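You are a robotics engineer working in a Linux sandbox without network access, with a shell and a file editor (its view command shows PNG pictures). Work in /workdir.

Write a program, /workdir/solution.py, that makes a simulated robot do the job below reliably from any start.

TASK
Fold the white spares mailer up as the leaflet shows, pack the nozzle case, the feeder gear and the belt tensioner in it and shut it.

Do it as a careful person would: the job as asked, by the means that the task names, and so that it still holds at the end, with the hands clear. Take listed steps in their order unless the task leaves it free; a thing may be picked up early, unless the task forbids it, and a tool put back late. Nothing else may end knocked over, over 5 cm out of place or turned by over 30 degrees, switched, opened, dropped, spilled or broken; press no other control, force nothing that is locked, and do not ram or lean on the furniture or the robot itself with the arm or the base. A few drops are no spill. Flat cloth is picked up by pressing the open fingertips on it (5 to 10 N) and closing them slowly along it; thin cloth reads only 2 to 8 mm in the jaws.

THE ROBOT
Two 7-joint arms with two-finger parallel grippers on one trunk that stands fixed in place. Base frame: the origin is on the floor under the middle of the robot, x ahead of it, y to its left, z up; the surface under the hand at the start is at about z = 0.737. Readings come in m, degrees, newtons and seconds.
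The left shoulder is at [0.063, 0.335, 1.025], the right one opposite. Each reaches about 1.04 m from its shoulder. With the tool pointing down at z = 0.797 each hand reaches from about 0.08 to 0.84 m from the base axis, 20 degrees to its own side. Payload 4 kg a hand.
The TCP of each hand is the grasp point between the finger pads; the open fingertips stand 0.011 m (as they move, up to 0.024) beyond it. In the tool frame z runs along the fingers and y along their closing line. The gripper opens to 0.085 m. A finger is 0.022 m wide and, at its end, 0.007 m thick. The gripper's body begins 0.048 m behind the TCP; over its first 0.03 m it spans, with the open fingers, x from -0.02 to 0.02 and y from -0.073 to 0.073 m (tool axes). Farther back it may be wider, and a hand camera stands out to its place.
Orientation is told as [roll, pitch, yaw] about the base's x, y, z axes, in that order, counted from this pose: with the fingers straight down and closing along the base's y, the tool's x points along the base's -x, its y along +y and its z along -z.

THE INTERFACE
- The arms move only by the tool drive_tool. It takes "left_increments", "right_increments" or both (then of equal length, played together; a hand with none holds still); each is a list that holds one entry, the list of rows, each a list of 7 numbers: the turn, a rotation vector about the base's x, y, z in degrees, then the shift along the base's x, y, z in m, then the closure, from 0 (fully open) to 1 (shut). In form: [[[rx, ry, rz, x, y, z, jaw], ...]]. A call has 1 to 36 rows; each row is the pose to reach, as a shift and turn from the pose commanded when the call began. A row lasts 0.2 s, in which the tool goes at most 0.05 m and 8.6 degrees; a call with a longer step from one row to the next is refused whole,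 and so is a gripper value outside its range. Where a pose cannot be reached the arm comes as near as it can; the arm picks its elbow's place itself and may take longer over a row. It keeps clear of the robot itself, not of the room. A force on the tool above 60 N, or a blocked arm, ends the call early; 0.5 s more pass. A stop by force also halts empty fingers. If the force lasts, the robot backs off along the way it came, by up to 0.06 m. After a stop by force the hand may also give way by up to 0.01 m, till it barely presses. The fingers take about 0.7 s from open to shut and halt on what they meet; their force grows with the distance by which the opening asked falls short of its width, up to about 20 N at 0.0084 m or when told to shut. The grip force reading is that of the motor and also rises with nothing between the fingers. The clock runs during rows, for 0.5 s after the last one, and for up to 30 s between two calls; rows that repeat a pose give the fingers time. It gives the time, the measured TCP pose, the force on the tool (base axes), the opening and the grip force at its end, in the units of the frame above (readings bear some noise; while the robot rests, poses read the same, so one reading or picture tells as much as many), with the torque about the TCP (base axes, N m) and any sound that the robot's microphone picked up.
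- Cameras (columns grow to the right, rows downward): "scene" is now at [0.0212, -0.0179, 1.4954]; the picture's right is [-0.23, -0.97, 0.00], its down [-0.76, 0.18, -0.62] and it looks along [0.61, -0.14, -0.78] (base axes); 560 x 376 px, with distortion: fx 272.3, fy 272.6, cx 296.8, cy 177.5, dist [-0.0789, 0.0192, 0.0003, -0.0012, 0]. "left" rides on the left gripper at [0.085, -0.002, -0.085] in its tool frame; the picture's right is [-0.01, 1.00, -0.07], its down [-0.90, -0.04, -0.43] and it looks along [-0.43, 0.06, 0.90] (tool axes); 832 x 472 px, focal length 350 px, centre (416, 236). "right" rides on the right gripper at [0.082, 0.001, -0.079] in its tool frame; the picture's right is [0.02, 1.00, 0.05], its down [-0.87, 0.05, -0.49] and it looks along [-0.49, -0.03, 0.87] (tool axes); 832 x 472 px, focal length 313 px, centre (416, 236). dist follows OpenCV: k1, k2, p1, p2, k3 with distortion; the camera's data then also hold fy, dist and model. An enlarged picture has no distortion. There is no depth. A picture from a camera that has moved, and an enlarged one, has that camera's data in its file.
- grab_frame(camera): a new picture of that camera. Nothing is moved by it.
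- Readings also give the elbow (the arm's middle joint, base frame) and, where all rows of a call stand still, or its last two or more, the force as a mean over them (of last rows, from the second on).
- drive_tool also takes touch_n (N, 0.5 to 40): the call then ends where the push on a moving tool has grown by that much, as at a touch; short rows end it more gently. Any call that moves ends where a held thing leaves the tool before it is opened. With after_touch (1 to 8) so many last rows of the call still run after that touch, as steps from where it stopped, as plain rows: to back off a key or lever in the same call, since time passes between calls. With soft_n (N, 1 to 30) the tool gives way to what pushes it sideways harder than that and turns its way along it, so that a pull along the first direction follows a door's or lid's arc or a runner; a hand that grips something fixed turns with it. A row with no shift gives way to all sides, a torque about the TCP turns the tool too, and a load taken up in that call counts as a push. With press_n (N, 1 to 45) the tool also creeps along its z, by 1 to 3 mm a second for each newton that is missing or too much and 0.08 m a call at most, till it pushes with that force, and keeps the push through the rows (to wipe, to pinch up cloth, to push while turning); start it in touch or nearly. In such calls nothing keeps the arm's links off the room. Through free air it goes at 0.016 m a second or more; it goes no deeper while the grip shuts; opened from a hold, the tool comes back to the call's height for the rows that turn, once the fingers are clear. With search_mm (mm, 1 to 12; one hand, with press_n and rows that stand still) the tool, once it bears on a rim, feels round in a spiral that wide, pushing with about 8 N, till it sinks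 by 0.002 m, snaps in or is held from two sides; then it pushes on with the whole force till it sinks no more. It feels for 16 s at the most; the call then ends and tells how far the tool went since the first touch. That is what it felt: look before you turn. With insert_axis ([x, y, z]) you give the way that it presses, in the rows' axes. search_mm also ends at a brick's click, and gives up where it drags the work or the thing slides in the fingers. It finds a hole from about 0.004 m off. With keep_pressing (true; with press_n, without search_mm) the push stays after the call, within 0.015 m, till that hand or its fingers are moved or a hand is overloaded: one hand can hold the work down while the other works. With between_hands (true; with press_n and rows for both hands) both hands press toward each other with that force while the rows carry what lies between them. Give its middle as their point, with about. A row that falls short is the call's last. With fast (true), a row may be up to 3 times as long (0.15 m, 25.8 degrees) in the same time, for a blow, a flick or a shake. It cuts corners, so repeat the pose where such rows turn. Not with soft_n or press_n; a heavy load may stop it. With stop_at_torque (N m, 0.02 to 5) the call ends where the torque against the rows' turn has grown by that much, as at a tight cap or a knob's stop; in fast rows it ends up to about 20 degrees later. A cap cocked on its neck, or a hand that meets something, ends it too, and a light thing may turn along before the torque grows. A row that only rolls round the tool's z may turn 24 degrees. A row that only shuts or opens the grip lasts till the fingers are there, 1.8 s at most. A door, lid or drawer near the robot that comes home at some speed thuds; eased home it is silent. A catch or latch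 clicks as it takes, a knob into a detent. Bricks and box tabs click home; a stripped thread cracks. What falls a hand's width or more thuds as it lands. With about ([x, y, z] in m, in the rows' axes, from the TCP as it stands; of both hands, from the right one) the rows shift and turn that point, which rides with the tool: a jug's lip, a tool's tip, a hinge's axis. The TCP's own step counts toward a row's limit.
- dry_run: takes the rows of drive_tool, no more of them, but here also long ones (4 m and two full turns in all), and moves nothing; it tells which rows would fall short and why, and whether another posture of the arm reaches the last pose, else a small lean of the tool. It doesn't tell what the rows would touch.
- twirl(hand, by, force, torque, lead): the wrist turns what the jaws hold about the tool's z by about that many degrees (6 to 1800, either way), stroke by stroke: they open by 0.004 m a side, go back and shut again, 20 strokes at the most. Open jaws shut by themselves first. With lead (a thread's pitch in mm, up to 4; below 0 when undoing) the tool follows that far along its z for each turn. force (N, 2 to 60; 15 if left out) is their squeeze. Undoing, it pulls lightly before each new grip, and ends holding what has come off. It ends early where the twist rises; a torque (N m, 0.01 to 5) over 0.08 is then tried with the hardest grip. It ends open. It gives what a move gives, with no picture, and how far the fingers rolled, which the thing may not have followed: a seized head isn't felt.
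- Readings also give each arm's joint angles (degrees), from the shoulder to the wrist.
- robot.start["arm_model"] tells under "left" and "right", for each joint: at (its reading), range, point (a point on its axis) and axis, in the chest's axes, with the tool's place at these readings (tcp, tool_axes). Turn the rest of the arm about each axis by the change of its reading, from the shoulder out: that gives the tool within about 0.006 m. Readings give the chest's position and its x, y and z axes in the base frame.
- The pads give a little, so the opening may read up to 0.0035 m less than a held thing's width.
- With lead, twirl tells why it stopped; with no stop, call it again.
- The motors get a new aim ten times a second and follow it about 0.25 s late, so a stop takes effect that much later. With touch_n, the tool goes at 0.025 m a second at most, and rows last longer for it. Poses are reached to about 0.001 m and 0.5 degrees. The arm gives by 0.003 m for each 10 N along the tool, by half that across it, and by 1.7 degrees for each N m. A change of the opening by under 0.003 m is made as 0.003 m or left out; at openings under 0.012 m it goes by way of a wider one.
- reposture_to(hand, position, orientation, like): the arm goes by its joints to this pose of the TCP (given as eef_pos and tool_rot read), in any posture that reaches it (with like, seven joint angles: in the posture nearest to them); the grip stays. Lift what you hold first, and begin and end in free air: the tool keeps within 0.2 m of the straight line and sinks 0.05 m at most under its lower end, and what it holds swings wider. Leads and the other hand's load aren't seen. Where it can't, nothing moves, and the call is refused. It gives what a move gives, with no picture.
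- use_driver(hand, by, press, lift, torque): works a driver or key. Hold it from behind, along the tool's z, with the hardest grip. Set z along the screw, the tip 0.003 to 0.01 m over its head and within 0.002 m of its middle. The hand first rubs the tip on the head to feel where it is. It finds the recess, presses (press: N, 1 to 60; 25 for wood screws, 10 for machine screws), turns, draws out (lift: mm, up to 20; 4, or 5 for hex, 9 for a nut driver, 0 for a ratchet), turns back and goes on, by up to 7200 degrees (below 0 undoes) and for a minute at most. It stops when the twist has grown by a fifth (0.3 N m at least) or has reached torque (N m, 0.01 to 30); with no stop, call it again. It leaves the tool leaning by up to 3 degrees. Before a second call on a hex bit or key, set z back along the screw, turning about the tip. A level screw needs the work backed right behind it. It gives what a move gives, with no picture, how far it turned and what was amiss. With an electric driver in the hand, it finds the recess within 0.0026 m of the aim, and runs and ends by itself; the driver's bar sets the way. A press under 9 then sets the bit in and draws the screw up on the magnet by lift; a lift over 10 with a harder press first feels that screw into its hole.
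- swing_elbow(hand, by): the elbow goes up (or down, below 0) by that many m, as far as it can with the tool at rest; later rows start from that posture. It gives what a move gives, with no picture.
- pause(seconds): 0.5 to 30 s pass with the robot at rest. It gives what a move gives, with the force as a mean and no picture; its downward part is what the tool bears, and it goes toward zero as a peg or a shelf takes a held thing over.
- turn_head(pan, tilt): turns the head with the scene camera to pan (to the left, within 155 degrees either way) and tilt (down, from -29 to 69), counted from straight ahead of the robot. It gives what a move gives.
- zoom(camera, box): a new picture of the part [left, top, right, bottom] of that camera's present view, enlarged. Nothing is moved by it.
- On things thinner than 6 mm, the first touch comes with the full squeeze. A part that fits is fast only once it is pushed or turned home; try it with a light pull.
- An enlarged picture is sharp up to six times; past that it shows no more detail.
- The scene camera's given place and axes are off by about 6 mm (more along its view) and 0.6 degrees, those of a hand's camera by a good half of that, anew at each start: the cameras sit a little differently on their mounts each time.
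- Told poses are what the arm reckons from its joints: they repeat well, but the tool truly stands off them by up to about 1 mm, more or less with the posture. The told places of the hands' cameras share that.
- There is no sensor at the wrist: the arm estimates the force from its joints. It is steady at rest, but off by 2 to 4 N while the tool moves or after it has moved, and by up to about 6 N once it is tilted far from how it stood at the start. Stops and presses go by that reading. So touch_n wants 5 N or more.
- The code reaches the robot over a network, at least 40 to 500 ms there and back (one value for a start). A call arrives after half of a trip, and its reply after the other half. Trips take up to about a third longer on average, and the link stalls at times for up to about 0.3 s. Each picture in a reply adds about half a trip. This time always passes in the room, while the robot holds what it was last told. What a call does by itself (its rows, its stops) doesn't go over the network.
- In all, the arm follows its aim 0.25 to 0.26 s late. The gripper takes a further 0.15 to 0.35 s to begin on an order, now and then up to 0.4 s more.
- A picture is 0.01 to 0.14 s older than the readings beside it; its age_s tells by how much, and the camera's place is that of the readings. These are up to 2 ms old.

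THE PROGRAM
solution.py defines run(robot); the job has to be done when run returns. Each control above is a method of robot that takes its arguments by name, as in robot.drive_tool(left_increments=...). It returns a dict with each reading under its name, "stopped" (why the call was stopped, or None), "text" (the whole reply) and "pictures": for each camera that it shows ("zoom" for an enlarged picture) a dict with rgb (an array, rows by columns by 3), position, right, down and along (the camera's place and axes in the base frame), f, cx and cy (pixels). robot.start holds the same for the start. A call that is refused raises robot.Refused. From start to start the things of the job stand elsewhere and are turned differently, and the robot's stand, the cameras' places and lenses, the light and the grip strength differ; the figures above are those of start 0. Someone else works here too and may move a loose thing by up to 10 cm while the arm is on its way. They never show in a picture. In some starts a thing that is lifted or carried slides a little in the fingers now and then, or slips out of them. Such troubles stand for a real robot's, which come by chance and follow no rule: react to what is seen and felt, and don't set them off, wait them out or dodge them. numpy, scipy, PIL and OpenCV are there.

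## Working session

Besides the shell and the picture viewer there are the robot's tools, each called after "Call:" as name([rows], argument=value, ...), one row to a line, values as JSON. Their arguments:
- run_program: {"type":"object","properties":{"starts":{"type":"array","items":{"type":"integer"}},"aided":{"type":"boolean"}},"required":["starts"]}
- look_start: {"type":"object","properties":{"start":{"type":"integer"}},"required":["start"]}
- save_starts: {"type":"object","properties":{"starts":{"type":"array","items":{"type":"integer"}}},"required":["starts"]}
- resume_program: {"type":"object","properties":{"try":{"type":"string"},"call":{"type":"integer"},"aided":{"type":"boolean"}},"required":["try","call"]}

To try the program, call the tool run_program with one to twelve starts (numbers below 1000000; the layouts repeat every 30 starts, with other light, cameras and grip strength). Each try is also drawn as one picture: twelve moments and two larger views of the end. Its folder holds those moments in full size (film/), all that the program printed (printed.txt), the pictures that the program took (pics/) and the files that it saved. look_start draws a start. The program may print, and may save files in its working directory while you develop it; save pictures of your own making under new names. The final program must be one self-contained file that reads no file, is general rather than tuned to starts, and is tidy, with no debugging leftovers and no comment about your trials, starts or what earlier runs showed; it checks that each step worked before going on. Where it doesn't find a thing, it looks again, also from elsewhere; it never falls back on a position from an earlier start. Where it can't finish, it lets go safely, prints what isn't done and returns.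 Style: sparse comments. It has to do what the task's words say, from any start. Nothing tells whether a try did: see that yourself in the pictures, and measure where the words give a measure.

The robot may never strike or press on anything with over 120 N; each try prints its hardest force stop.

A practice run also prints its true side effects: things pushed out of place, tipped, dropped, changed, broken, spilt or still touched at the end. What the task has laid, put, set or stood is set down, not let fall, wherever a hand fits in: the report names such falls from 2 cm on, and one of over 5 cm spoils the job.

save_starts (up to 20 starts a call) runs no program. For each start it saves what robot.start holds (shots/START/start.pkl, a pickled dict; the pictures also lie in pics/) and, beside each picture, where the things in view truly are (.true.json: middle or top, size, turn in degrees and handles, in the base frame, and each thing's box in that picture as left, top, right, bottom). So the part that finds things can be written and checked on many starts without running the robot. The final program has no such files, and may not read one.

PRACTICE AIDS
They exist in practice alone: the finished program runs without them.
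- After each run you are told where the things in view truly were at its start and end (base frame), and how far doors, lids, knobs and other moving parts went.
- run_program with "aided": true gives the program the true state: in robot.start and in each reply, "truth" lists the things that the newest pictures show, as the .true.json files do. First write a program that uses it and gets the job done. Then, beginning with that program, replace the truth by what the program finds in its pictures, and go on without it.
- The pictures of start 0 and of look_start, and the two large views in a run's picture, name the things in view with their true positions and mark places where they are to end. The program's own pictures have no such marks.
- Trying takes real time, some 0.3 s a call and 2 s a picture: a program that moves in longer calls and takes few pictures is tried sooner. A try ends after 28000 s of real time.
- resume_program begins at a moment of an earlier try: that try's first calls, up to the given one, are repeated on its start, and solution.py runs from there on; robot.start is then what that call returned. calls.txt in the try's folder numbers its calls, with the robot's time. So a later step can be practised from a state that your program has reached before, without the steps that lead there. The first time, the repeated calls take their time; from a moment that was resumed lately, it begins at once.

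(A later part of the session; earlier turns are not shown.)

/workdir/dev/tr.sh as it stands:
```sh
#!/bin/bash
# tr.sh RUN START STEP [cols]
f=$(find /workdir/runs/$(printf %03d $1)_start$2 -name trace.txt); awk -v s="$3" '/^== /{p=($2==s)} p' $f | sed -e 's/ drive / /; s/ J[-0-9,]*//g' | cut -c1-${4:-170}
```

Call:
run_program(starts=[65,73,59,72,70,62,95,103], aided=true)

```text
start 65: the program ran to its end; ended at 875 s after 404 calls; force stops 0; side effects: none; picture: runs/051_start65/film.png
truly, at the start (base frame, m): white spares mailer middle [0.585, 0.013, 0.74], turned -129.0 degrees; nozzle case middle [0.801, -0.233, 0.746], turned -172.0 degrees; white spares mailer inside top [0.588, 0.011, 0.741], turned -129.0 degrees; feeder gear middle [0.641, -0.285, 0.746], turned -118.0 degrees; belt tensioner middle [0.587, 0.323, 0.746], turned 124.0 degrees; white spares mailer left front ear middle [0.591, 0.154, 0.74], turned to -0.0 degrees (shut 90.0, open 0.0); white spares mailer right inner wall middle [0.457, -0.144, 0.74], turned to -0.0 degrees (shut 90.0, open 0.0); white spares mailer right wall top middle [0.48, -0.115, 0.74], turned to -0.0 degrees (shut 90.0, open 0.0); white spares mailer front wall middle [0.519, 0.067, 0.74], turned to 0.0 degrees (shut 90.0, open 0.0); white spares mailer right outer wall middle [0.504, -0.086, 0.74], turned to -0.0 degrees (shut 90.0, open 0.0); white spares mailer right front ear middle [0.448, -0.02, 0.74], turned to -0.0 degrees (shut 90.0, open 0.0); white spares mailer left outer wall middle [0.666, 0.112, 0.74], turned to -0.0 degrees (shut 90.0, open 0.0); white spares mailer right back ear middle [0.579, -0.128, 0.74], turned to 0.0 degrees (shut 90.0, open 0.0); white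 spares mailer left wall top middle [0.69, 0.142, 0.74], turned to -0.0 degrees (shut 90.0, open 0.0); white spares mailer left inner wall middle [0.714, 0.17, 0.74], turned to -0.0 degrees (shut 90.0, open 0.0); white spares mailer right lid wing middle [0.649, -0.177, 0.74], turned to 0.0 degrees (shut 90.0, open 0.0)
truly, at the end (base frame, m): white spares mailer middle [0.533, 0.008, 0.74], turned -89.0 degrees; white spares mailer right wall top middle [0.535, -0.082, 0.809], turned to 86.6 degrees (shut 90.0, open 0.0); white spares mailer left wall top middle [0.532, 0.098, 0.809], turned to 84.4 degrees (shut 90.0, open 0.0); white spares mailer right outer wall middle [0.535, -0.086, 0.774], turned to 89.6 degrees (shut 90.0, open 0.0); white spares mailer right front ear middle [0.506, -0.083, 0.773], turned to 89.5 degrees (shut 90.0, open 0.0); white spares mailer left outer wall middle [0.532, 0.101, 0.774], turned to 89.6 degrees (shut 90.0, open 0.0); white spares mailer left front ear middle [0.503, 0.097, 0.773], turned to 89.5 degrees (shut 90.0, open 0.0); white spares mailer right inner wall middle [0.535, -0.078, 0.775], turned to 92.8 degrees (shut 90.0, open 0.0); white spares mailer right lid wing middle [0.537, -0.073, 0.781], turned to 93.1 degrees (shut 90.0, open 0.0); white spares mailer left inner wall middle [0.532, 0.094, 0.776], turned to 95.0 degrees (shut 90.0, open 0.0); white spares mailer left lid wing middle [0.534, 0.088, 0.781], turned to 93.9 degrees (shut 90.0, open 0.0); white spares mailer lid middle [0.534, 0.008, 0.806], turned to 91.5 degrees (shut 90.0, open 0.0); white spares mailer front wall middle [0.482, 0.007, 0.774], turned to 89.3 degrees (shut 90.0, open 0.0); white spares mailer tuck flap middle [0.485, 0.007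, 0.773], turned to 88.1 degrees (shut 90.0, open 0.0); white spares mailer back wall middle [0.584, 0.009, 0.774], turned to 91.1 degrees (shut 90.0, open 0.0)
truly, parts that move: white spares mailer left front ear turns from 90 (shut) to 0 (open) degrees: -0 at the start, -10.4 to 151 on the way, 89.5 at the end; white spares mailer right inner wall turns from 90 (shut) to 0 (open) degrees: -0 at the start, -0 to 108.7 on the way, 92.8 at the end; white spares mailer right wall top turns from 90 (shut) to 0 (open) degrees: -0 at the start, -0 to 89 on the way, 86.6 at the end; white spares mailer front wall turns from 90 (shut) to 0 (open) degrees: 0 at the start, 0 to 140.1 on the way, 89.3 at the end; white spares mailer right outer wall turns from 90 (shut) to 0 (open) degrees: -0 at the start, -0 to 90.3 on the way, 89.6 at the end; white spares mailer right front ear turns from 90 (shut) to 0 (open) degrees: -0 at the start, -10.4 to 150.9 on the way, 89.5 at the end; white spares mailer left outer wall turns from 90 (shut) to 0 (open) degrees: -0 at the start, -0.1 to 90.4 on the way, 89.6 at the end; white spares mailer right back ear turns from 90 (shut) to 0 (open) degrees: 0 at the start, -19.5 to 151.1 on the way, 89.5 at the end
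The mailer is folded, packed and shut.
t874 Fmax 30

start 73: the program ran to its end; ended at 998 s after 457 calls; force stops 0; side effects: none; picture: runs/051_start73/film.png
truly, at the start (base frame, m): white spares mailer middle [0.601, -0.016, 0.743], turned 134.0 degrees; nozzle case middle [0.535, 0.204, 0.749], turned -58.0 degrees; white spares mailer inside top [0.598, -0.019, 0.744], turned 134.0 degrees; feeder gear middle [0.609, -0.32, 0.749], turned 64.0 degrees; belt tensioner middle [0.558, -0.358, 0.75], turned -55.0 degrees; white spares mailer right wall top middle [0.485, 0.102, 0.743], turned to -0.0 degrees (shut 90.0, open 0.0); white spares mailer right outer wall middle [0.511, 0.075, 0.743], turned to -0.0 degrees (shut 90.0, open 0.0); white spares mailer right inner wall middle [0.459, 0.129, 0.743], turned to -0.0 degrees (shut 90.0, open 0.0); white spares mailer right back ear middle [0.461, 0.005, 0.743], turned to 0.0 degrees (shut 90.0, open 0.0); white spares mailer right lid wing middle [0.404, -0.058, 0.743], turned to 0.0 degrees (shut 90.0, open 0.0); white spares mailer right front ear middle [0.583, 0.123, 0.743], turned to -0.0 degrees (shut 90.0, open 0.0); white spares mailer back wall middle [0.539, -0.077, 0.743], turned to -0.0 degrees (shut 90.0, open 0.0); white spares mailer left lid wing middle [0.554, -0.212, 0.743], turned to 0.0 degrees (shut 90.0, open 0.0); white spares mailer lid middle [0.478, -0.135, 0.743], turned to -0.0 degrees (shut 90.0, open 0.0); white spares mailer front wall middle [0.662, 0.043, 0.743], turned to 0.0 degrees (shut 90.0, open 0.0); white spares mailer tuck flap middle [0.42, -0.192, 0.743], turned to -0.0 degrees (shut 90.0, open 0.0)
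truly, at the end (base frame, m): white spares mailer middle [0.532, 0.007, 0.743], turned -91.0 degrees; white spares mailer right wall top middle [0.531, -0.083, 0.812], turned to 89.4 degrees (shut 90.0, open 0.0); white spares mailer left wall top middle [0.533, 0.097, 0.812], turned to 89.3 degrees (shut 90.0, open 0.0); white spares mailer right front ear middle [0.502, -0.083, 0.776], turned to 89.4 degrees (shut 90.0, open 0.0); white spares mailer right outer wall middle [0.531, -0.087, 0.778], turned to 89.6 degrees (shut 90.0, open 0.0); white spares mailer left outer wall middle [0.533, 0.101, 0.778], turned to 89.6 degrees (shut 90.0, open 0.0); white spares mailer left front ear middle [0.504, 0.097, 0.776], turned to 89.4 degrees (shut 90.0, open 0.0); white spares mailer right inner wall middle [0.531, -0.079, 0.778], turned to 90.0 degrees (shut 90.0, open 0.0); white spares mailer right lid wing middle [0.533, -0.073, 0.784], turned to 94.8 degrees (shut 90.0, open 0.0); white spares mailer left inner wall middle [0.533, 0.093, 0.778], turned to 90.1 degrees (shut 90.0, open 0.0); white spares mailer left lid wing middle [0.535, 0.087, 0.784], turned to 94.7 degrees (shut 90.0, open 0.0); white spares mailer lid middle [0.532, 0.007, 0.81], turned to 91.5 degrees (shut 90.0, open 0.0); white spares mailer front wall middle [0.48, 0.008, 0.777], turned to 89.3 degrees (shut 90.0, open 0.0); white spares mailer tuck flap middle [0.483, 0.007, 0.776], turned to 88.1 degrees (shut 90.0, open 0.0); white spares mailer back wall middle [0.583, 0.007, 0.777], turned to 91.0 degrees (shut 90.0, open 0.0)
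truly, parts that move: white spares mailer right wall top turns from 90 (shut) to 0 (open) degrees: -0 at the start, -0.3 to 91 on the way, 89.4 at the end; white spares mailer right outer wall turns from 90 (shut) to 0 (open) degrees: -0 at the start, -0 to 90.3 on the way, 89.6 at the end; white spares mailer right inner wall turns from 90 (shut) to 0 (open) degrees: -0 at the start, -0.1 to 109.5 on the way, 90 at the end; white spares mailer right back ear turns from 90 (shut) to 0 (open) degrees: 0 at the start, -27.8 to 151.4 on the way, 89.5 at the end; white spares mailer right lid wing turns from 90 (shut) to 0 (open) degrees: 0 at the start, 0 to 162.4 on the way, 94.8 at the end; white spares mailer right front ear turns from 90 (shut) to 0 (open) degrees: -0 at the start, -13.5 to 149.4 on the way, 89.4 at the end; white spares mailer back wall turns from 90 (shut) to 0 (open) degrees: -0 at the start, -0 to 148.2 on the way, 91 at the end; white spares mailer left lid wing turns from 90 (shut) to 0 (open) degrees: 0 at the start, 0 to 162.6 on the way, 94.7 at the end
The mailer is folded, packed and shut.
t997 Fmax 32

start 59: the program ran to its end; ended at 170 s after 97 calls; force stops 1, the hardest at 67 N; side effects: none; picture: runs/051_start59/film.png
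truly, at the start (base frame, m): white spares mailer middle [0.61, -0.132, 0.738], turned -69.0 degrees; nozzle case middle [0.695, 0.182, 0.744], turned 80.0 degrees; white spares mailer inside top [0.614, -0.13, 0.739], turned -69.0 degrees; feeder gear middle [0.703, -0.411, 0.745], turned 31.0 degrees; belt tensioner middle [0.487, -0.321, 0.744], turned 66.0 degrees; white spares mailer left inner wall middle [0.537, 0.057, 0.738], turned to -0.0 degrees (shut 90.0, open 0.0); white spares mailer left wall top middle [0.55, 0.023, 0.738], turned to -0.0 degrees (shut 90.0, open 0.0); white spares mailer left outer wall middle [0.564, -0.012, 0.738], turned to -0.0 degrees (shut 90.0, open 0.0); white spares mailer left back ear middle [0.648, 0.004, 0.738], turned to 0.0 degrees (shut 90.0, open 0.0); white spares mailer left front ear middle [0.49, -0.057, 0.738], turned to -0.0 degrees (shut 90.0, open 0.0); white spares mailer right front ear middle [0.571, -0.267, 0.738], turned to -0.0 degrees (shut 90.0, open 0.0); white spares mailer left lid wing middle [0.73, 0.029, 0.738], turned to 0.0 degrees (shut 90.0, open 0.0); white spares mailer front wall middle [0.53, -0.163, 0.738], turned to 0.0 degrees (shut 90.0, open 0.0); white spares mailer right outer wall middle [0.656, -0.251, 0.738], turned to -0.0 degrees (shut 90.0, open 0.0); white spares mailer back wall middle [0.69, -0.101, 0.738], turned to -0.0 degrees (shut 90.0, open 0.0); white spares mailer right wall top middle [0.669, -0.287, 0.738], turned to -0.0 degrees (shut 90.0, open 0.0)
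truly, at the end (base frame, m): white spares mailer middle [0.538, 0.002, 0.738], turned -90.0 degrees; nozzle case middle [0.602, 0.346, 0.744], turned 81.0 degrees; white spares mailer inside top [0.542, 0.002, 0.739], turned -90.0 degrees; feeder gear middle [0.703, -0.411, 0.745], turned 31.0 degrees; belt tensioner middle [0.531, -0.361, 0.744], turned 66.0 degrees; white spares mailer front wall middle [0.475, 0.003, 0.77], turned to 72.0 degrees (shut 90.0, open 0.0); white spares mailer left front ear middle [0.476, 0.115, 0.769], turned to -0.7 degrees (shut 90.0, open 0.0); white spares mailer tuck flap middle [0.789, 0.001, 0.738], turned to 0.2 degrees (shut 90.0, open 0.0); white spares mailer right lid wing middle [0.707, -0.106, 0.738], turned to 0.9 degrees (shut 90.0, open 0.0); white spares mailer lid middle [0.708, 0.001, 0.738], turned to 0.1 degrees (shut 90.0, open 0.0); white spares mailer right front ear middle [0.475, -0.11, 0.769], turned to -0.7 degrees (shut 90.0, open 0.0); white spares mailer left outer wall middle [0.538, 0.13, 0.738], turned to -0.0 degrees (shut 90.0, open 0.0); leaflet middle [1.021, -0.004, 0.869], turned -98.0 degrees; white spares mailer left wall top middle [0.539, 0.168, 0.738], turned to 0.1 degrees (shut 90.0, open 0.0); white spares mailer right back ear middle [0.621, -0.111, 0.738], turned to 0.0 degrees (shut 90.0, open 0.0); white spares mailer back wall middle [0.624, 0.002, 0.738], turned to -0.2 degrees (shut 90.0, open 0.0)
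truly, parts that move: white spares mailer left inner wall turns from 90 (shut) to 0 (open) degrees: -0 at the start, -0 to 0.1 on the way, 0.1 at the end; white spares mailer left wall top turns from 90 (shut) to 0 (open) degrees: -0 at the start, -0 to 0.1 on the way, 0.1 at the end; white spares mailer left outer wall turns from 90 (shut) to 0 (open) degrees: -0 at the start, -0 to -0 on the way, -0 at the end; white spares mailer left back ear turns from 90 (shut) to 0 (open) degrees: 0 at the start, 0 to 0 on the way, 0 at the end; white spares mailer left front ear turns from 90 (shut) to 0 (open) degrees: -0 at the start, -13.5 to -0 on the way, -0.7 at the end; white spares mailer right front ear turns from 90 (shut) to 0 (open) degrees: -0 at the start, -13.5 to -0 on the way, -0.7 at the end; white spares mailer left lid wing turns from 90 (shut) to 0 (open) degrees: 0 at the start, 0 to 0.4 on the way, 0.4 at the end; white spares mailer front wall turns from 90 (shut) to 0 (open) degrees: 0 at the start, 0 to 141.6 on the way, 72 at the end
step 4 t160 Trouble('a move ended early: stopped in row 7 (left hand): the force on the tool passed its limit at 67 N (the readings 
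Stopped: a move ended early: stopped in row 7 (left hand): the force on the tool passed its limit at 67 N (the readings are from after the stop); the commanded pose is now the measured one. Not done: fold up the back wall; fold in the right ears; fold in the left ears; lock the left side wall; lock the right side wall; pack the spares; fold the tuck flap; fold in the right wing; fold in the left wing; shut the lid.
t170 Fmax 23

start 72: the program ran to its end; ended at 890 s after 393 calls; force stops 0; side effects: none; picture: runs/051_start72/film.png
truly, at the start (base frame, m): white spares mailer middle [0.609, 0.087, 0.74], turned -99.0 degrees; nozzle case middle [0.773, -0.238, 0.747], turned -125.0 degrees; white spares mailer inside top [0.613, 0.087, 0.741], turned -99.0 degrees; feeder gear middle [0.625, 0.365, 0.746], turned -127.0 degrees; belt tensioner middle [0.673, -0.244, 0.746], turned -146.0 degrees; white spares mailer left front ear middle [0.543, 0.212, 0.74], turned to -0.0 degrees (shut 90.0, open 0.0); white spares mailer front wall middle [0.524, 0.101, 0.74], turned to -0.0 degrees (shut 90.0, open 0.0); white spares mailer left outer wall middle [0.629, 0.214, 0.74], turned to -0.0 degrees (shut 90.0, open 0.0); white spares mailer left wall top middle [0.635, 0.251, 0.74], turned to -0.0 degrees (shut 90.0, open 0.0); white spares mailer left inner wall middle [0.641, 0.288, 0.74], turned to -0.0 degrees (shut 90.0, open 0.0); white spares mailer left back ear middle [0.71, 0.185, 0.74], turned to 0.0 degrees (shut 90.0, open 0.0); white spares mailer right front ear middle [0.508, -0.011, 0.74], turned to -0.0 degrees (shut 90.0, open 0.0); white spares mailer back wall middle [0.694, 0.074, 0.74], turned to -0.0 degrees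 (shut 90.0, open 0.0); white spares mailer right outer wall middle [0.589, -0.039, 0.74], turned to -0.0 degrees (shut 90.0, open 0.0); white spares mailer left lid wing middle [0.794, 0.167, 0.74], turned to 0.0 degrees (shut 90.0, open 0.0); white spares mailer right wall top middle [0.583, -0.076, 0.74], turned to -0.0 degrees (shut 90.0, open 0.0)
truly, at the end (base frame, m): white spares mailer middle [0.608, 0.004, 0.74], turned -90.0 degrees; white spares mailer right wall top middle [0.608, -0.086, 0.809], turned to 88.0 degrees (shut 90.0, open 0.0); white spares mailer left wall top middle [0.608, 0.094, 0.809], turned to 85.5 degrees (shut 90.0, open 0.0); white spares mailer right front ear middle [0.579, -0.086, 0.773], turned to 89.5 degrees (shut 90.0, open 0.0); white spares mailer right outer wall middle [0.608, -0.09, 0.775], turned to 89.6 degrees (shut 90.0, open 0.0); white spares mailer left outer wall middle [0.608, 0.097, 0.775], turned to 89.6 degrees (shut 90.0, open 0.0); white spares mailer left front ear middle [0.579, 0.094, 0.773], turned to 89.4 degrees (shut 90.0, open 0.0); white spares mailer right inner wall middle [0.608, -0.083, 0.776], turned to 91.4 degrees (shut 90.0, open 0.0); white spares mailer right lid wing middle [0.61, -0.076, 0.781], turned to 94.9 degrees (shut 90.0, open 0.0); white spares mailer left inner wall middle [0.608, 0.09, 0.776], turned to 93.9 degrees (shut 90.0, open 0.0); white spares mailer left lid wing middle [0.61, 0.085, 0.781], turned to 92.6 degrees (shut 90.0, open 0.0); white spares mailer lid middle [0.608, 0.004, 0.807], turned to 91.5 degrees (shut 90.0, open 0.0); white spares mailer front wall middle [0.556, 0.004, 0.774], turned to 89.4 degrees (shut 90.0, open 0.0); white spares mailer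 tuck flap middle [0.559, 0.004, 0.773], turned to 88.1 degrees (shut 90.0, open 0.0); white spares mailer back wall middle [0.659, 0.004, 0.775], turned to 91.0 degrees (shut 90.0, open 0.0)
truly, parts that move: white spares mailer left front ear turns from 90 (shut) to 0 (open) degrees: -0 at the start, -10.9 to 149.5 on the way, 89.4 at the end; white spares mailer front wall turns from 90 (shut) to 0 (open) degrees: -0 at the start, -0 to 140.3 on the way, 89.4 at the end; white spares mailer left outer wall turns from 90 (shut) to 0 (open) degrees: -0 at the start, -0.1 to 90.3 on the way, 89.6 at the end; white spares mailer left wall top turns from 90 (shut) to 0 (open) degrees: -0 at the start, -0.5 to 86 on the way, 85.5 at the end; white spares mailer left inner wall turns from 90 (shut) to 0 (open) degrees: -0 at the start, -0 to 110.2 on the way, 93.9 at the end; white spares mailer left back ear turns from 90 (shut) to 0 (open) degrees: 0 at the start, -17.9 to 152.4 on the way, 89.5 at the end; white spares mailer right front ear turns from 90 (shut) to 0 (open) degrees: -0 at the start, -10.9 to 150.9 on the way, 89.5 at the end; white spares mailer back wall turns from 90 (shut) to 0 (open) degrees: -0 at the start, -0 to 144.4 on the way, 91 at the end
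The mailer is folded, packed and shut.
t889 Fmax 27

start 70: the program ran to its end; ended at 797 s after 388 calls; force stops 0; side effects: none; picture: runs/051_start70/film.png
truly, at the start (base frame, m): white spares mailer middle [0.594, -0.183, 0.739], turned -106.0 degrees; nozzle case middle [0.718, 0.223, 0.745], turned -6.0 degrees; white spares mailer inside top [0.598, -0.184, 0.74], turned -106.0 degrees; feeder gear middle [0.459, -0.469, 0.745], turned -53.0 degrees; belt tensioner middle [0.664, -0.411, 0.745], turned 77.0 degrees; white spares mailer right inner wall middle [0.538, -0.378, 0.739], turned to -0.0 degrees (shut 90.0, open 0.0); white spares mailer right wall top middle [0.548, -0.342, 0.739], turned to -0.0 degrees (shut 90.0, open 0.0); white spares mailer left front ear middle [0.544, -0.051, 0.739], turned to -0.0 degrees (shut 90.0, open 0.0); white spares mailer right outer wall middle [0.559, -0.306, 0.739], turned to -0.0 degrees (shut 90.0, open 0.0); white spares mailer left inner wall middle [0.65, 0.012, 0.739], turned to -0.0 degrees (shut 90.0, open 0.0); white spares mailer right back ear middle [0.644, -0.314, 0.739], turned to 0.0 degrees (shut 90.0, open 0.0); white spares mailer left wall top middle [0.64, -0.023, 0.739], turned to -0.0 degrees (shut 90.0, open 0.0); white spares mailer left outer wall middle [0.629, -0.06, 0.739], turned to -0.0 degrees (shut 90.0, open 0.0); white spares mailer right front ear middle [0.482, -0.268, 0.739], turned to -0.0 degrees (shut 90.0, open 0.0); white spares mailer front wall middle [0.512, -0.159, 0.739], turned to 0.0 degrees (shut 90.0, open 0.0); white spares mailer right lid wing middle [0.728, -0.333, 0.739], turned to 0.0 degrees (shut 90.0, open 0.0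)
truly, at the end (base frame, m): white spares mailer middle [0.573, -0.001, 0.739], turned -89.0 degrees; white spares mailer left wall top middle [0.571, 0.09, 0.808], turned to 83.3 degrees (shut 90.0, open 0.0); white spares mailer right wall top middle [0.574, -0.091, 0.808], turned to 86.2 degrees (shut 90.0, open 0.0); white spares mailer left outer wall middle [0.571, 0.093, 0.773], turned to 89.6 degrees (shut 90.0, open 0.0); white spares mailer left front ear middle [0.543, 0.089, 0.771], turned to 89.5 degrees (shut 90.0, open 0.0); white spares mailer right outer wall middle [0.574, -0.094, 0.773], turned to 89.6 degrees (shut 90.0, open 0.0); white spares mailer left inner wall middle [0.571, 0.086, 0.775], turned to 96.1 degrees (shut 90.0, open 0.0); white spares mailer right front ear middle [0.546, -0.091, 0.771], turned to 89.5 degrees (shut 90.0, open 0.0); white spares mailer left lid wing middle [0.576, 0.08, 0.78], turned to 93.3 degrees (shut 90.0, open 0.0); white spares mailer right inner wall middle [0.574, -0.087, 0.774], turned to 93.2 degrees (shut 90.0, open 0.0); white spares mailer right lid wing middle [0.578, -0.08, 0.78], turned to 96.7 degrees (shut 90.0, open 0.0); white spares mailer lid middle [0.575, -0.001, 0.805], turned to 93.5 degrees (shut 90.0, open 0.0); white spares mailer front wall middle [0.522, -0.001, 0.773], turned to 91.1 degrees (shut 90.0, open 0.0); white spares mailer tuck flap middle [0.525, -0.001, 0.772], turned to 86.0 degrees (shut 90.0, open 0.0); white spares mailer back wall middle [0.625, 0.0, 0.773], turned to 89.1 degrees (shut 90.0, open 0.0)
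truly, parts that move: white spares mailer right inner wall turns from 90 (shut) to 0 (open) degrees: -0 at the start, -0 to 108.1 on the way, 93.2 at the end; white spares mailer right wall top turns from 90 (shut) to 0 (open) degrees: -0 at the start, -0 to 88.5 on the way, 86.2 at the end; white spares mailer left front ear turns from 90 (shut) to 0 (open) degrees: -0 at the start, -10.1 to 152.6 on the way, 89.5 at the end; white spares mailer right outer wall turns from 90 (shut) to 0 (open) degrees: -0 at the start, -0.9 to 90.3 on the way, 89.6 at the end; white spares mailer left inner wall turns from 90 (shut) to 0 (open) degrees: -0 at the start, -0 to 110.9 on the way, 96.1 at the end; white spares mailer right back ear turns from 90 (shut) to 0 (open) degrees: 0 at the start, -16.8 to 148.8 on the way, 89.4 at the end; white spares mailer left wall top turns from 90 (shut) to 0 (open) degrees: -0 at the start, -0.6 to 84.6 on the way, 83.3 at the end; white spares mailer left outer wall turns from 90 (shut) to 0 (open) degrees: -0 at the start, -0.6 to 90.3 on the way, 89.6 at the end
The mailer is folded, packed and shut.
t796 Fmax 37

start 62: the program ran to its end; ended at 897 s after 417 calls; force stops 0; side effects: none; picture: runs/051_start62/film.png
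truly, at the start (base frame, m): white spares mailer middle [0.724, -0.113, 0.745], turned 74.0 degrees; nozzle case middle [0.529, -0.271, 0.752], turned 51.0 degrees; white spares mailer inside top [0.721, -0.112, 0.747], turned 74.0 degrees; feeder gear middle [0.741, 0.185, 0.751], turned -35.0 degrees; belt tensioner middle [0.422, -0.341, 0.752], turned 13.0 degrees; white spares mailer left inner wall middle [0.67, -0.308, 0.745], turned to -0.0 degrees (shut 90.0, open 0.0); white spares mailer left lid wing middle [0.532, -0.171, 0.745], turned to 0.0 degrees (shut 90.0, open 0.0); white spares mailer left back ear middle [0.613, -0.199, 0.745], turned to 0.0 degrees (shut 90.0, open 0.0); white spares mailer left wall top middle [0.68, -0.273, 0.745], turned to -0.0 degrees (shut 90.0, open 0.0); white spares mailer tuck flap middle [0.482, -0.046, 0.745], turned to -0.0 degrees (shut 90.0, open 0.0); white spares mailer left outer wall middle [0.69, -0.236, 0.745], turned to -0.0 degrees (shut 90.0, open 0.0); white spares mailer right lid wing middle [0.589, 0.036, 0.745], turned to 0.0 degrees (shut 90.0, open 0.0); white spares mailer lid middle [0.56, -0.067, 0.745], turned to -0.0 degrees (shut 90.0, open 0.0); white spares mailer left front ear middle [0.776, -0.244, 0.745], turned to -0.0 degrees (shut 90.0, open 0.0); white spares mailer back wall middle [0.641, -0.09, 0.745], turned to -0.0 degrees (shut 90.0, open 0.0); white spares mailer right back ear middle [0.673, 0.018, 0.745], turned to 0.0 degrees (shut 90.0, open 0.0)
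truly, at the end (base frame, m): white spares mailer middle [0.535, 0.008, 0.745], turned -91.0 degrees; white spares mailer right wall top middle [0.534, -0.083, 0.814], turned to 88.3 degrees (shut 90.0, open 0.0); white spares mailer left wall top middle [0.535, 0.098, 0.814], turned to 87.2 degrees (shut 90.0, open 0.0); white spares mailer right front ear middle [0.504, -0.082, 0.779], turned to 89.5 degrees (shut 90.0, open 0.0); white spares mailer right outer wall middle [0.534, -0.086, 0.78], turned to 89.6 degrees (shut 90.0, open 0.0); white spares mailer left outer wall middle [0.535, 0.101, 0.78], turned to 89.6 degrees (shut 90.0, open 0.0); white spares mailer left front ear middle [0.506, 0.098, 0.779], turned to 89.4 degrees (shut 90.0, open 0.0); white spares mailer right inner wall middle [0.534, -0.079, 0.781], turned to 91.1 degrees (shut 90.0, open 0.0); white spares mailer left inner wall middle [0.535, 0.094, 0.781], turned to 92.2 degrees (shut 90.0, open 0.0); white spares mailer right lid wing middle [0.536, -0.072, 0.787], turned to 95.9 degrees (shut 90.0, open 0.0); white spares mailer left lid wing middle [0.537, 0.088, 0.787], turned to 94.5 degrees (shut 90.0, open 0.0); white spares mailer lid middle [0.535, 0.008, 0.812], turned to 91.6 degrees (shut 90.0, open 0.0); white spares mailer front wall middle [0.483, 0.008, 0.779], turned to 89.3 degrees (shut 90.0, open 0.0); white spares mailer tuck flap middle [0.486, 0.008, 0.779], turned to 88.0 degrees (shut 90.0, open 0.0); white spares mailer back wall middle [0.585, 0.007, 0.78], turned to 91.1 degrees (shut 90.0, open 0.0)
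truly, parts that move: white spares mailer left inner wall turns from 90 (shut) to 0 (open) degrees: -0 at the start, -0 to 106.7 on the way, 92.2 at the end; white spares mailer left lid wing turns from 90 (shut) to 0 (open) degrees: 0 at the start, 0 to 160.9 on the way, 94.5 at the end; white spares mailer left back ear turns from 90 (shut) to 0 (open) degrees: 0 at the start, -18.6 to 154.2 on the way, 89.5 at the end; white spares mailer left wall top turns from 90 (shut) to 0 (open) degrees: -0 at the start, -0.6 to 87.6 on the way, 87.2 at the end; white spares mailer tuck flap turns from 90 (shut) to 0 (open) degrees: -0 at the start, -0.7 to 115.1 on the way, 88 at the end; white spares mailer left outer wall turns from 90 (shut) to 0 (open) degrees: -0 at the start, -0.1 to 90.3 on the way, 89.6 at the end; white spares mailer right lid wing turns from 90 (shut) to 0 (open) degrees: 0 at the start, 0 to 162.9 on the way, 95.9 at the end; white spares mailer lid turns from 90 (shut) to 0 (open) degrees: -0 at the start, -0.3 to 91.6 on the way, 91.6 at the end
The mailer is folded, packed and shut.
t897 Fmax 31

start 95: the program ran to its end; ended at 805 s after 408 calls; force stops 0; side effects: none; picture: runs/051_start95/film.png
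truly, at the start (base frame, m): white spares mailer middle [0.585, 0.013, 0.74], turned -129.0 degrees; nozzle case middle [0.801, -0.233, 0.746], turned -172.0 degrees; white spares mailer inside top [0.588, 0.011, 0.741], turned -129.0 degrees; feeder gear middle [0.641, -0.285, 0.746], turned -118.0 degrees; belt tensioner middle [0.587, 0.323, 0.746], turned 124.0 degrees; white spares mailer right inner wall middle [0.457, -0.144, 0.74], turned to -0.0 degrees (shut 90.0, open 0.0); white spares mailer right wall top middle [0.48, -0.115, 0.74], turned to -0.0 degrees (shut 90.0, open 0.0); white spares mailer right back ear middle [0.579, -0.128, 0.74], turned to 0.0 degrees (shut 90.0, open 0.0); white spares mailer right outer wall middle [0.504, -0.086, 0.74], turned to -0.0 degrees (shut 90.0, open 0.0); white spares mailer right lid wing middle [0.649, -0.177, 0.74], turned to 0.0 degrees (shut 90.0, open 0.0); white spares mailer left front ear middle [0.591, 0.154, 0.74], turned to -0.0 degrees (shut 90.0, open 0.0); white spares mailer front wall middle [0.519, 0.067, 0.74], turned to 0.0 degrees (shut 90.0, open 0.0); white spares mailer right front ear middle [0.448, -0.02, 0.74], turned to -0.0 degrees (shut 90.0, open 0.0); white spares mailer back wall middle [0.652, -0.041, 0.74], turned to -0.0 degrees (shut 90.0, open 0.0); white spares mailer left outer wall middle [0.666, 0.112, 0.74], turned to -0.0 degrees (shut 90.0, open 0.0); white spares mailer lid middle [0.717, -0.095, 0.74], turned to -0.0 degrees (shut 90.0, open 0.0)
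truly, at the end (base frame, m): white spares mailer middle [0.533, 0.01, 0.74], turned -90.0 degrees; white spares mailer left wall top middle [0.532, 0.1, 0.809], turned to 88.6 degrees (shut 90.0, open 0.0); white spares mailer right wall top middle [0.534, -0.08, 0.809], turned to 88.9 degrees (shut 90.0, open 0.0); white spares mailer left outer wall middle [0.532, 0.103, 0.774], turned to 89.6 degrees (shut 90.0, open 0.0); white spares mailer right front ear middle [0.505, -0.081, 0.773], turned to 89.5 degrees (shut 90.0, open 0.0); white spares mailer right outer wall middle [0.534, -0.084, 0.774], turned to 89.6 degrees (shut 90.0, open 0.0); white spares mailer left front ear middle [0.503, 0.1, 0.773], turned to 89.4 degrees (shut 90.0, open 0.0); white spares mailer left inner wall middle [0.533, 0.096, 0.775], turned to 90.8 degrees (shut 90.0, open 0.0); white spares mailer right inner wall middle [0.534, -0.077, 0.775], turned to 90.5 degrees (shut 90.0, open 0.0); white spares mailer left lid wing middle [0.535, 0.09, 0.781], turned to 94.0 degrees (shut 90.0, open 0.0); white spares mailer right lid wing middle [0.536, -0.07, 0.781], turned to 94.3 degrees (shut 90.0, open 0.0); white spares mailer lid middle [0.534, 0.01, 0.807], turned to 91.3 degrees (shut 90.0, open 0.0); white spares mailer front wall middle [0.481, 0.009, 0.774], turned to 89.3 degrees (shut 90.0, open 0.0); white spares mailer tuck flap middle [0.484, 0.009, 0.773], turned to 88.3 degrees (shut 90.0, open 0.0); white spares mailer back wall middle [0.584, 0.01, 0.774], turned to 91.0 degrees (shut 90.0, open 0.0)
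truly, parts that move: white spares mailer right inner wall turns from 90 (shut) to 0 (open) degrees: -0 at the start, -0 to 109.1 on the way, 90.5 at the end; white spares mailer right wall top turns from 90 (shut) to 0 (open) degrees: -0 at the start, -0 to 90.1 on the way, 88.9 at the end; white spares mailer right back ear turns from 90 (shut) to 0 (open) degrees: 0 at the start, -17.4 to 149.8 on the way, 89.4 at the end; white spares mailer right outer wall turns from 90 (shut) to 0 (open) degrees: -0 at the start, -0.5 to 90.3 on the way, 89.6 at the end; white spares mailer right lid wing turns from 90 (shut) to 0 (open) degrees: 0 at the start, 0 to 160.3 on the way, 94.3 at the end; white spares mailer left front ear turns from 90 (shut) to 0 (open) degrees: -0 at the start, -10.3 to 150.9 on the way, 89.4 at the end; white spares mailer front wall turns from 90 (shut) to 0 (open) degrees: 0 at the start, 0 to 140 on the way, 89.3 at the end; white spares mailer right front ear turns from 90 (shut) to 0 (open) degrees: -0 at the start, -10.3 to 151.4 on the way, 89.5 at the end
The mailer is folded, packed and shut.
t805 Fmax 38

start 103: the program ran to its end; ended at 876 s after 415 calls; force stops 0; side effects: none; picture: runs/051_start103/film.png
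truly, at the start (base frame, m): white spares mailer middle [0.601, -0.016, 0.743], turned 134.0 degrees; nozzle case middle [0.535, 0.204, 0.749], turned -58.0 degrees; white spares mailer inside top [0.598, -0.019, 0.744], turned 134.0 degrees; feeder gear middle [0.609, -0.32, 0.749], turned 64.0 degrees; belt tensioner middle [0.558, -0.358, 0.75], turned -55.0 degrees; white spares mailer right outer wall middle [0.511, 0.075, 0.743], turned to -0.0 degrees (shut 90.0, open 0.0); white spares mailer right wall top middle [0.485, 0.102, 0.743], turned to -0.0 degrees (shut 90.0, open 0.0); white spares mailer right front ear middle [0.583, 0.123, 0.743], turned to -0.0 degrees (shut 90.0, open 0.0); white spares mailer right inner wall middle [0.459, 0.129, 0.743], turned to -0.0 degrees (shut 90.0, open 0.0); white spares mailer right back ear middle [0.461, 0.005, 0.743], turned to 0.0 degrees (shut 90.0, open 0.0); white spares mailer front wall middle [0.662, 0.043, 0.743], turned to 0.0 degrees (shut 90.0, open 0.0); white spares mailer back wall middle [0.539, -0.077, 0.743], turned to -0.0 degrees (shut 90.0, open 0.0); white spares mailer tuck flap middle [0.42, -0.192, 0.743], turned to -0.0 degrees (shut 90.0, open 0.0); white spares mailer left lid wing middle [0.554, -0.212, 0.743], turned to 0.0 degrees (shut 90.0, open 0.0); white spares mailer right lid wing middle [0.404, -0.058, 0.743], turned to 0.0 degrees (shut 90.0, open 0.0); white spares mailer lid middle [0.478, -0.135, 0.743], turned to -0.0 degrees (shut 90.0, open 0.0)
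truly, at the end (base frame, m): white spares mailer middle [0.537, 0.015, 0.743], turned -89.0 degrees; white spares mailer right wall top middle [0.538, -0.075, 0.812], turned to 87.7 degrees (shut 90.0, open 0.0); white spares mailer left wall top middle [0.535, 0.105, 0.812], turned to 87.6 degrees (shut 90.0, open 0.0); white spares mailer right front ear middle [0.509, -0.075, 0.776], turned to 89.5 degrees (shut 90.0, open 0.0); white spares mailer right outer wall middle [0.538, -0.078, 0.778], turned to 89.6 degrees (shut 90.0, open 0.0); white spares mailer left outer wall middle [0.535, 0.109, 0.778], turned to 89.6 degrees (shut 90.0, open 0.0); white spares mailer left front ear middle [0.506, 0.105, 0.776], turned to 89.4 degrees (shut 90.0, open 0.0); white spares mailer right inner wall middle [0.538, -0.071, 0.778], turned to 91.7 degrees (shut 90.0, open 0.0); white spares mailer right lid wing middle [0.54, -0.065, 0.784], turned to 94.9 degrees (shut 90.0, open 0.0); white spares mailer left inner wall middle [0.535, 0.102, 0.778], turned to 91.8 degrees (shut 90.0, open 0.0); white spares mailer left lid wing middle [0.538, 0.095, 0.784], turned to 94.3 degrees (shut 90.0, open 0.0); white spares mailer lid middle [0.537, 0.015, 0.81], turned to 91.5 degrees (shut 90.0, open 0.0); white spares mailer front wall middle [0.485, 0.014, 0.777], turned to 89.4 degrees (shut 90.0, open 0.0); white spares mailer tuck flap middle [0.488, 0.015, 0.776], turned to 88.1 degrees (shut 90.0, open 0.0); white spares mailer back wall middle [0.587, 0.016, 0.777], turned to 91.0 degrees (shut 90.0, open 0.0)
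truly, parts that move: white spares mailer right outer wall turns from 90 (shut) to 0 (open) degrees: -0 at the start, -0 to 90.1 on the way, 89.6 at the end; white spares mailer right wall top turns from 90 (shut) to 0 (open) degrees: -0 at the start, -0 to 90.2 on the way, 87.7 at the end; white spares mailer right front ear turns from 90 (shut) to 0 (open) degrees: -0 at the start, -13.1 to 150.8 on the way, 89.5 at the end; white spares mailer right inner wall turns from 90 (shut) to 0 (open) degrees: -0 at the start, -0 to 108.8 on the way, 91.7 at the end; white spares mailer right back ear turns from 90 (shut) to 0 (open) degrees: 0 at the start, -18 to 153.6 on the way, 89.5 at the end; white spares mailer front wall turns from 90 (shut) to 0 (open) degrees: 0 at the start, 0 to 141.4 on the way, 89.4 at the end; white spares mailer back wall turns from 90 (shut) to 0 (open) degrees: -0 at the start, -0 to 144.4 on the way, 91 at the end; white spares mailer tuck flap turns from 90 (shut) to 0 (open) degrees: -0 at the start, -0.5 to 121.2 on the way, 88.1 at the end
The mailer is folded, packed and shut.
t875 Fmax 37
```

```bash
cd /workdir && dev/tr.sh 51 59 3 | cut -c1-200; dev/tr.sh 51 59 4 | cut -c1-200; python3 dev/sum.py 51 | cut -c1-200 | head -60
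```

```text
== 3 fold up the front wall
t112 fold_front:1052 R 130,-109,69 w0 F1,0,-0 L 35,15,60 w85 F-1,0,-0 | -1,0,2 y0 t0 
t113 pause view:577 | -1,0,2 y0 t0 
  look t113 #6 ok 192/19 err -0.3,-1.0,-0.2
t115 fold_front:1055 L 35,16,20 w85 F-1,-1,-1 | -1,0,2 y0 t0 
t116 fold_front:1055 L 34,16,4 w86 F-5,-7,22 | -1,0,2 y0 t0 
t120 fold_front:1057 R 55,-117,-24 w0 F-0,0,-0 L 34,16,4 w86 F-4,-6,21 | -1,0,2 y0 t0 
t124 fold_front:1058 R 55,-7,38 w0 F2,-6,6 L 33,18,4 w86 F-2,-3,20 | 0,3,2 y1 t0  fw=140 lfe=-9 rfe=-9
t131 pause fold_front:1059 L 33,18,4 w86 F-2,-2,20 | 0,3,2 y1 t0  lfe=-14 rfe=-14
t134 fold_front:1060 R 150,-106,110 w0 F1,-1,-2 L 33,18,4 w86 F-3,-3,21 | 0,3,2 y1 t0  fw=83 lfe=-1 rfe=-1
t136 fold_front:1061 L 35,15,101 w85 F1,-0,-1 | 0,3,2 y1 t0 
t137 pause view:577 | 0,3,2 y1 t0 
  look t137 #7 ok 271/26 err -0.9,-1.1,-0.2 fw=83(83)
t138 fold_front:1063 R 220,-80,149 w0 F2,-0,-0 | -1,1,2 y0 t0 
== 4 fold up the back wall
t140 get_under_lid:1070 R 250,-40,169 w0 F1,-0,1 | -1,1,2 y0 t0 
t144 hold:1029 L 45,-56,111 w56 F-1,-1,-0 | -1,1,2 y0 t0 
t145 pause view:577 | -1,1,2 y0 t0 
  look t145 #8 ok 256/18 err -0.4,-0.9,-0.3
t146 hold:1031 L 35,-51,34 w56 F-1,0,0 | -1,0,2 y0 t0 
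t148 grasp:317 L 35,-51,34 w3 F-1,0,0 | -1,0,2 y0 t0  fw=90
  look t148 #9 ok 181/14 err -0.1,-0.7,-0.6
t150 get_under_lid:1073 L 35,-51,38 w3 F-1,-2,-0 | -1,0,4 y0 t2  fw=88
t153 get_under_lid:1074 R 191,228,28 w0 F0,-1,-3 | -1,0,4 y1 t2 
t155 get_under_lid:1075 L 35,-52,115 w0 F-0,0,-0 | -2,3,2 y-1 t0  fw=83 STOP stopped in row 6 (left hand): the held thing left the tool; the comman
t156 get_under_lid:1075 L 34,-52,136 w0 F-2,-0,1 | -2,3,2 y-1 t0 
t158 get_under_lid:1076 R 57,252,28 w0 F2,-1,-1 | -2,3,2 y-1 t0 
t160 get_under_lid:1077 L 34,-49,65 w0 F-1,-1,1 | -2,3,2 y-1 t0  fw=80 STOP stopped in row 7 (left hand): the force on the tool passed its limit a
!! Trouble('a move ended early: stopped in row 7 (left hand): the force on the tool passed its limit at 67 N (the readings are from after the stop); the commanded pose is
t162 give_up:1323 R 57,252,28 w30 F1,-1,-1 | -2,3,2 y-1 t0 
t165 give_up:1324 R 57,253,260 w30 F1,1,-2 | -2,3,2 y-1 t0 
t166 give_up:1323 L 34,-49,64 w30 F-0,-0,0 | -2,-1,2 y0 t0  fw=72
t170 give_up:1324 L 34,-49,259 w30 F-2,-1,-1 | -2,-1,2 y0 t0 
051_start103 calls 8 23 6 8 27 7 9 26 23 60 15 7 12 17 | last  l=90(92) rw=90(95) lw=90(94)
    s4#12 BAD 145/167 2.6,-9.7,0.6 bw=66(39) rw=-0(24); s4#13 ok 405/69 0.7,-0.3,-0.0 rw=0(24); s4#14 ok 281/58 -0.3,-0.7,-0.2 rw=0(18); s5#15 ok 218/33 0.5,-0.9,-0.0 rw=0(18); s5#16 ok 162/24 0.4,-0.
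051_start59 calls 8 23 3 8 14 | last 
    s4 get_under_lid:1075 STOP ): the held thing left the tool;; s4 get_under_lid:1077 STOP ): the force on the tool passed ; s4 !! Trouble('a move ended early: stopped in row 7 (left hand): the force
051_start62 calls 8 23 7 8 44 7 9 24 24 52 9 7 12 17 | last  rw=90(96) lw=90(94)
    s4#12 BAD 159/153 2.4,-17.5,-0.2 bw=87(-0) rw=-0(26); s4#13 ok 467/64 0.7,-0.9,-0.5 rw=0(26); s4#16 ok 305/42 2.0,-1.7,0.1 rw=-0(26); s4#17 ok 284/52 0.7,-0.4,-0.3 rw=0(20); s5#18 ok 221/31 1.8,-0
051_start65 calls 8 41 3 8 27 7 9 22 23 52 9 7 12 17 | last  rt=90(87) rw=90(93) lt=90(84) li=90(95) lw=90(94)
    s4#12 ok 309/42 -0.1,-0.9,-0.2 rw=-0(21); s4#13 ok 270/71 -0.9,-0.5,-0.4 rw=0(15); s5#14 ok 226/34 0.0,-0.8,-0.3 rw=0(15); s5#15 ok 159/24 0.1,0.1,-0.4 rw=0(15); s5#16 ok 362/66 0.8,0.2,-0.5 rw=0(
051_start70 calls 8 23 3 8 27 7 9 26 24 52 9 7 12 17 | last  l=93(94) t=90(86) rt=90(86) ri=90(93) rw=90(97) lt=90(83) li=90(96) lw=90(93)
    s4#10 BAD 73/257 19.1,-0.8,-0.6 bw=75(38) rw=0(13); s4#11 ok 399/102 -0.5,-1.4,-0.5 rw=0(13); s5#15 ok 362/70 -0.1,-0.9,0.3 rw=0(58); s5#16 ok 338/80 -0.0,-1.3,0.3 rw=0(58); s6#17 ok 274/38 -1.3,-
051_start72 calls 8 34 3 8 27 7 9 22 23 52 9 7 12 17 | last  rw=90(95) lt=90(86) li=90(94)
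    s4#11 ok 306/45 0.7,0.9,0.2 rw=0(16); s4#12 ok 266/45 0.4,0.8,-0.1 rw=0(14); s5#13 ok 228/32 0.6,0.4,0.2 rw=0(14); s5#14 ok 161/21 0.2,0.2,0.1 rw=0(14); s5#15 ok 362/50 1.6,0.2,0.0 rw=0(60); s5#16
051_start73 calls 8 23 6 8 70 7 9 22 23 52 9 7 12 17 | last  rw=90(95) lw=90(95)
    s4#12 BAD 168/160 1.7,-14.7,0.1 bw=86(0) rw=-0(24); s4#13 ok 485/61 0.8,-0.3,0.2 rw=0(24); s4#16 BAD 167/159 0.8,-16.3,0.0 bw=86(0) rw=-0(24); s4#17 ok 488/58 0.2,-0.4,0.2 rw=0(24); s4#20 ok 236/9
051_start95 calls 8 41 3 8 27 7 9 26 23 52 9 7 12 17 | last  l=90(91) rw=90(94) lw=90(94)
    s4#12 ok 338/44 0.3,-0.3,-0.3 rw=0(20); s4#13 ok 302/50 0.0,0.0,-0.5 rw=0(16); s5#14 ok 220/48 1.0,-0.4,-0.3 rw=0(16); s5#15 ok 156/24 1.2,0.5,0.5 rw=0(16); s5#16 ok 379/79 1.3,0.4,0.3 rw=-0(58); 
```

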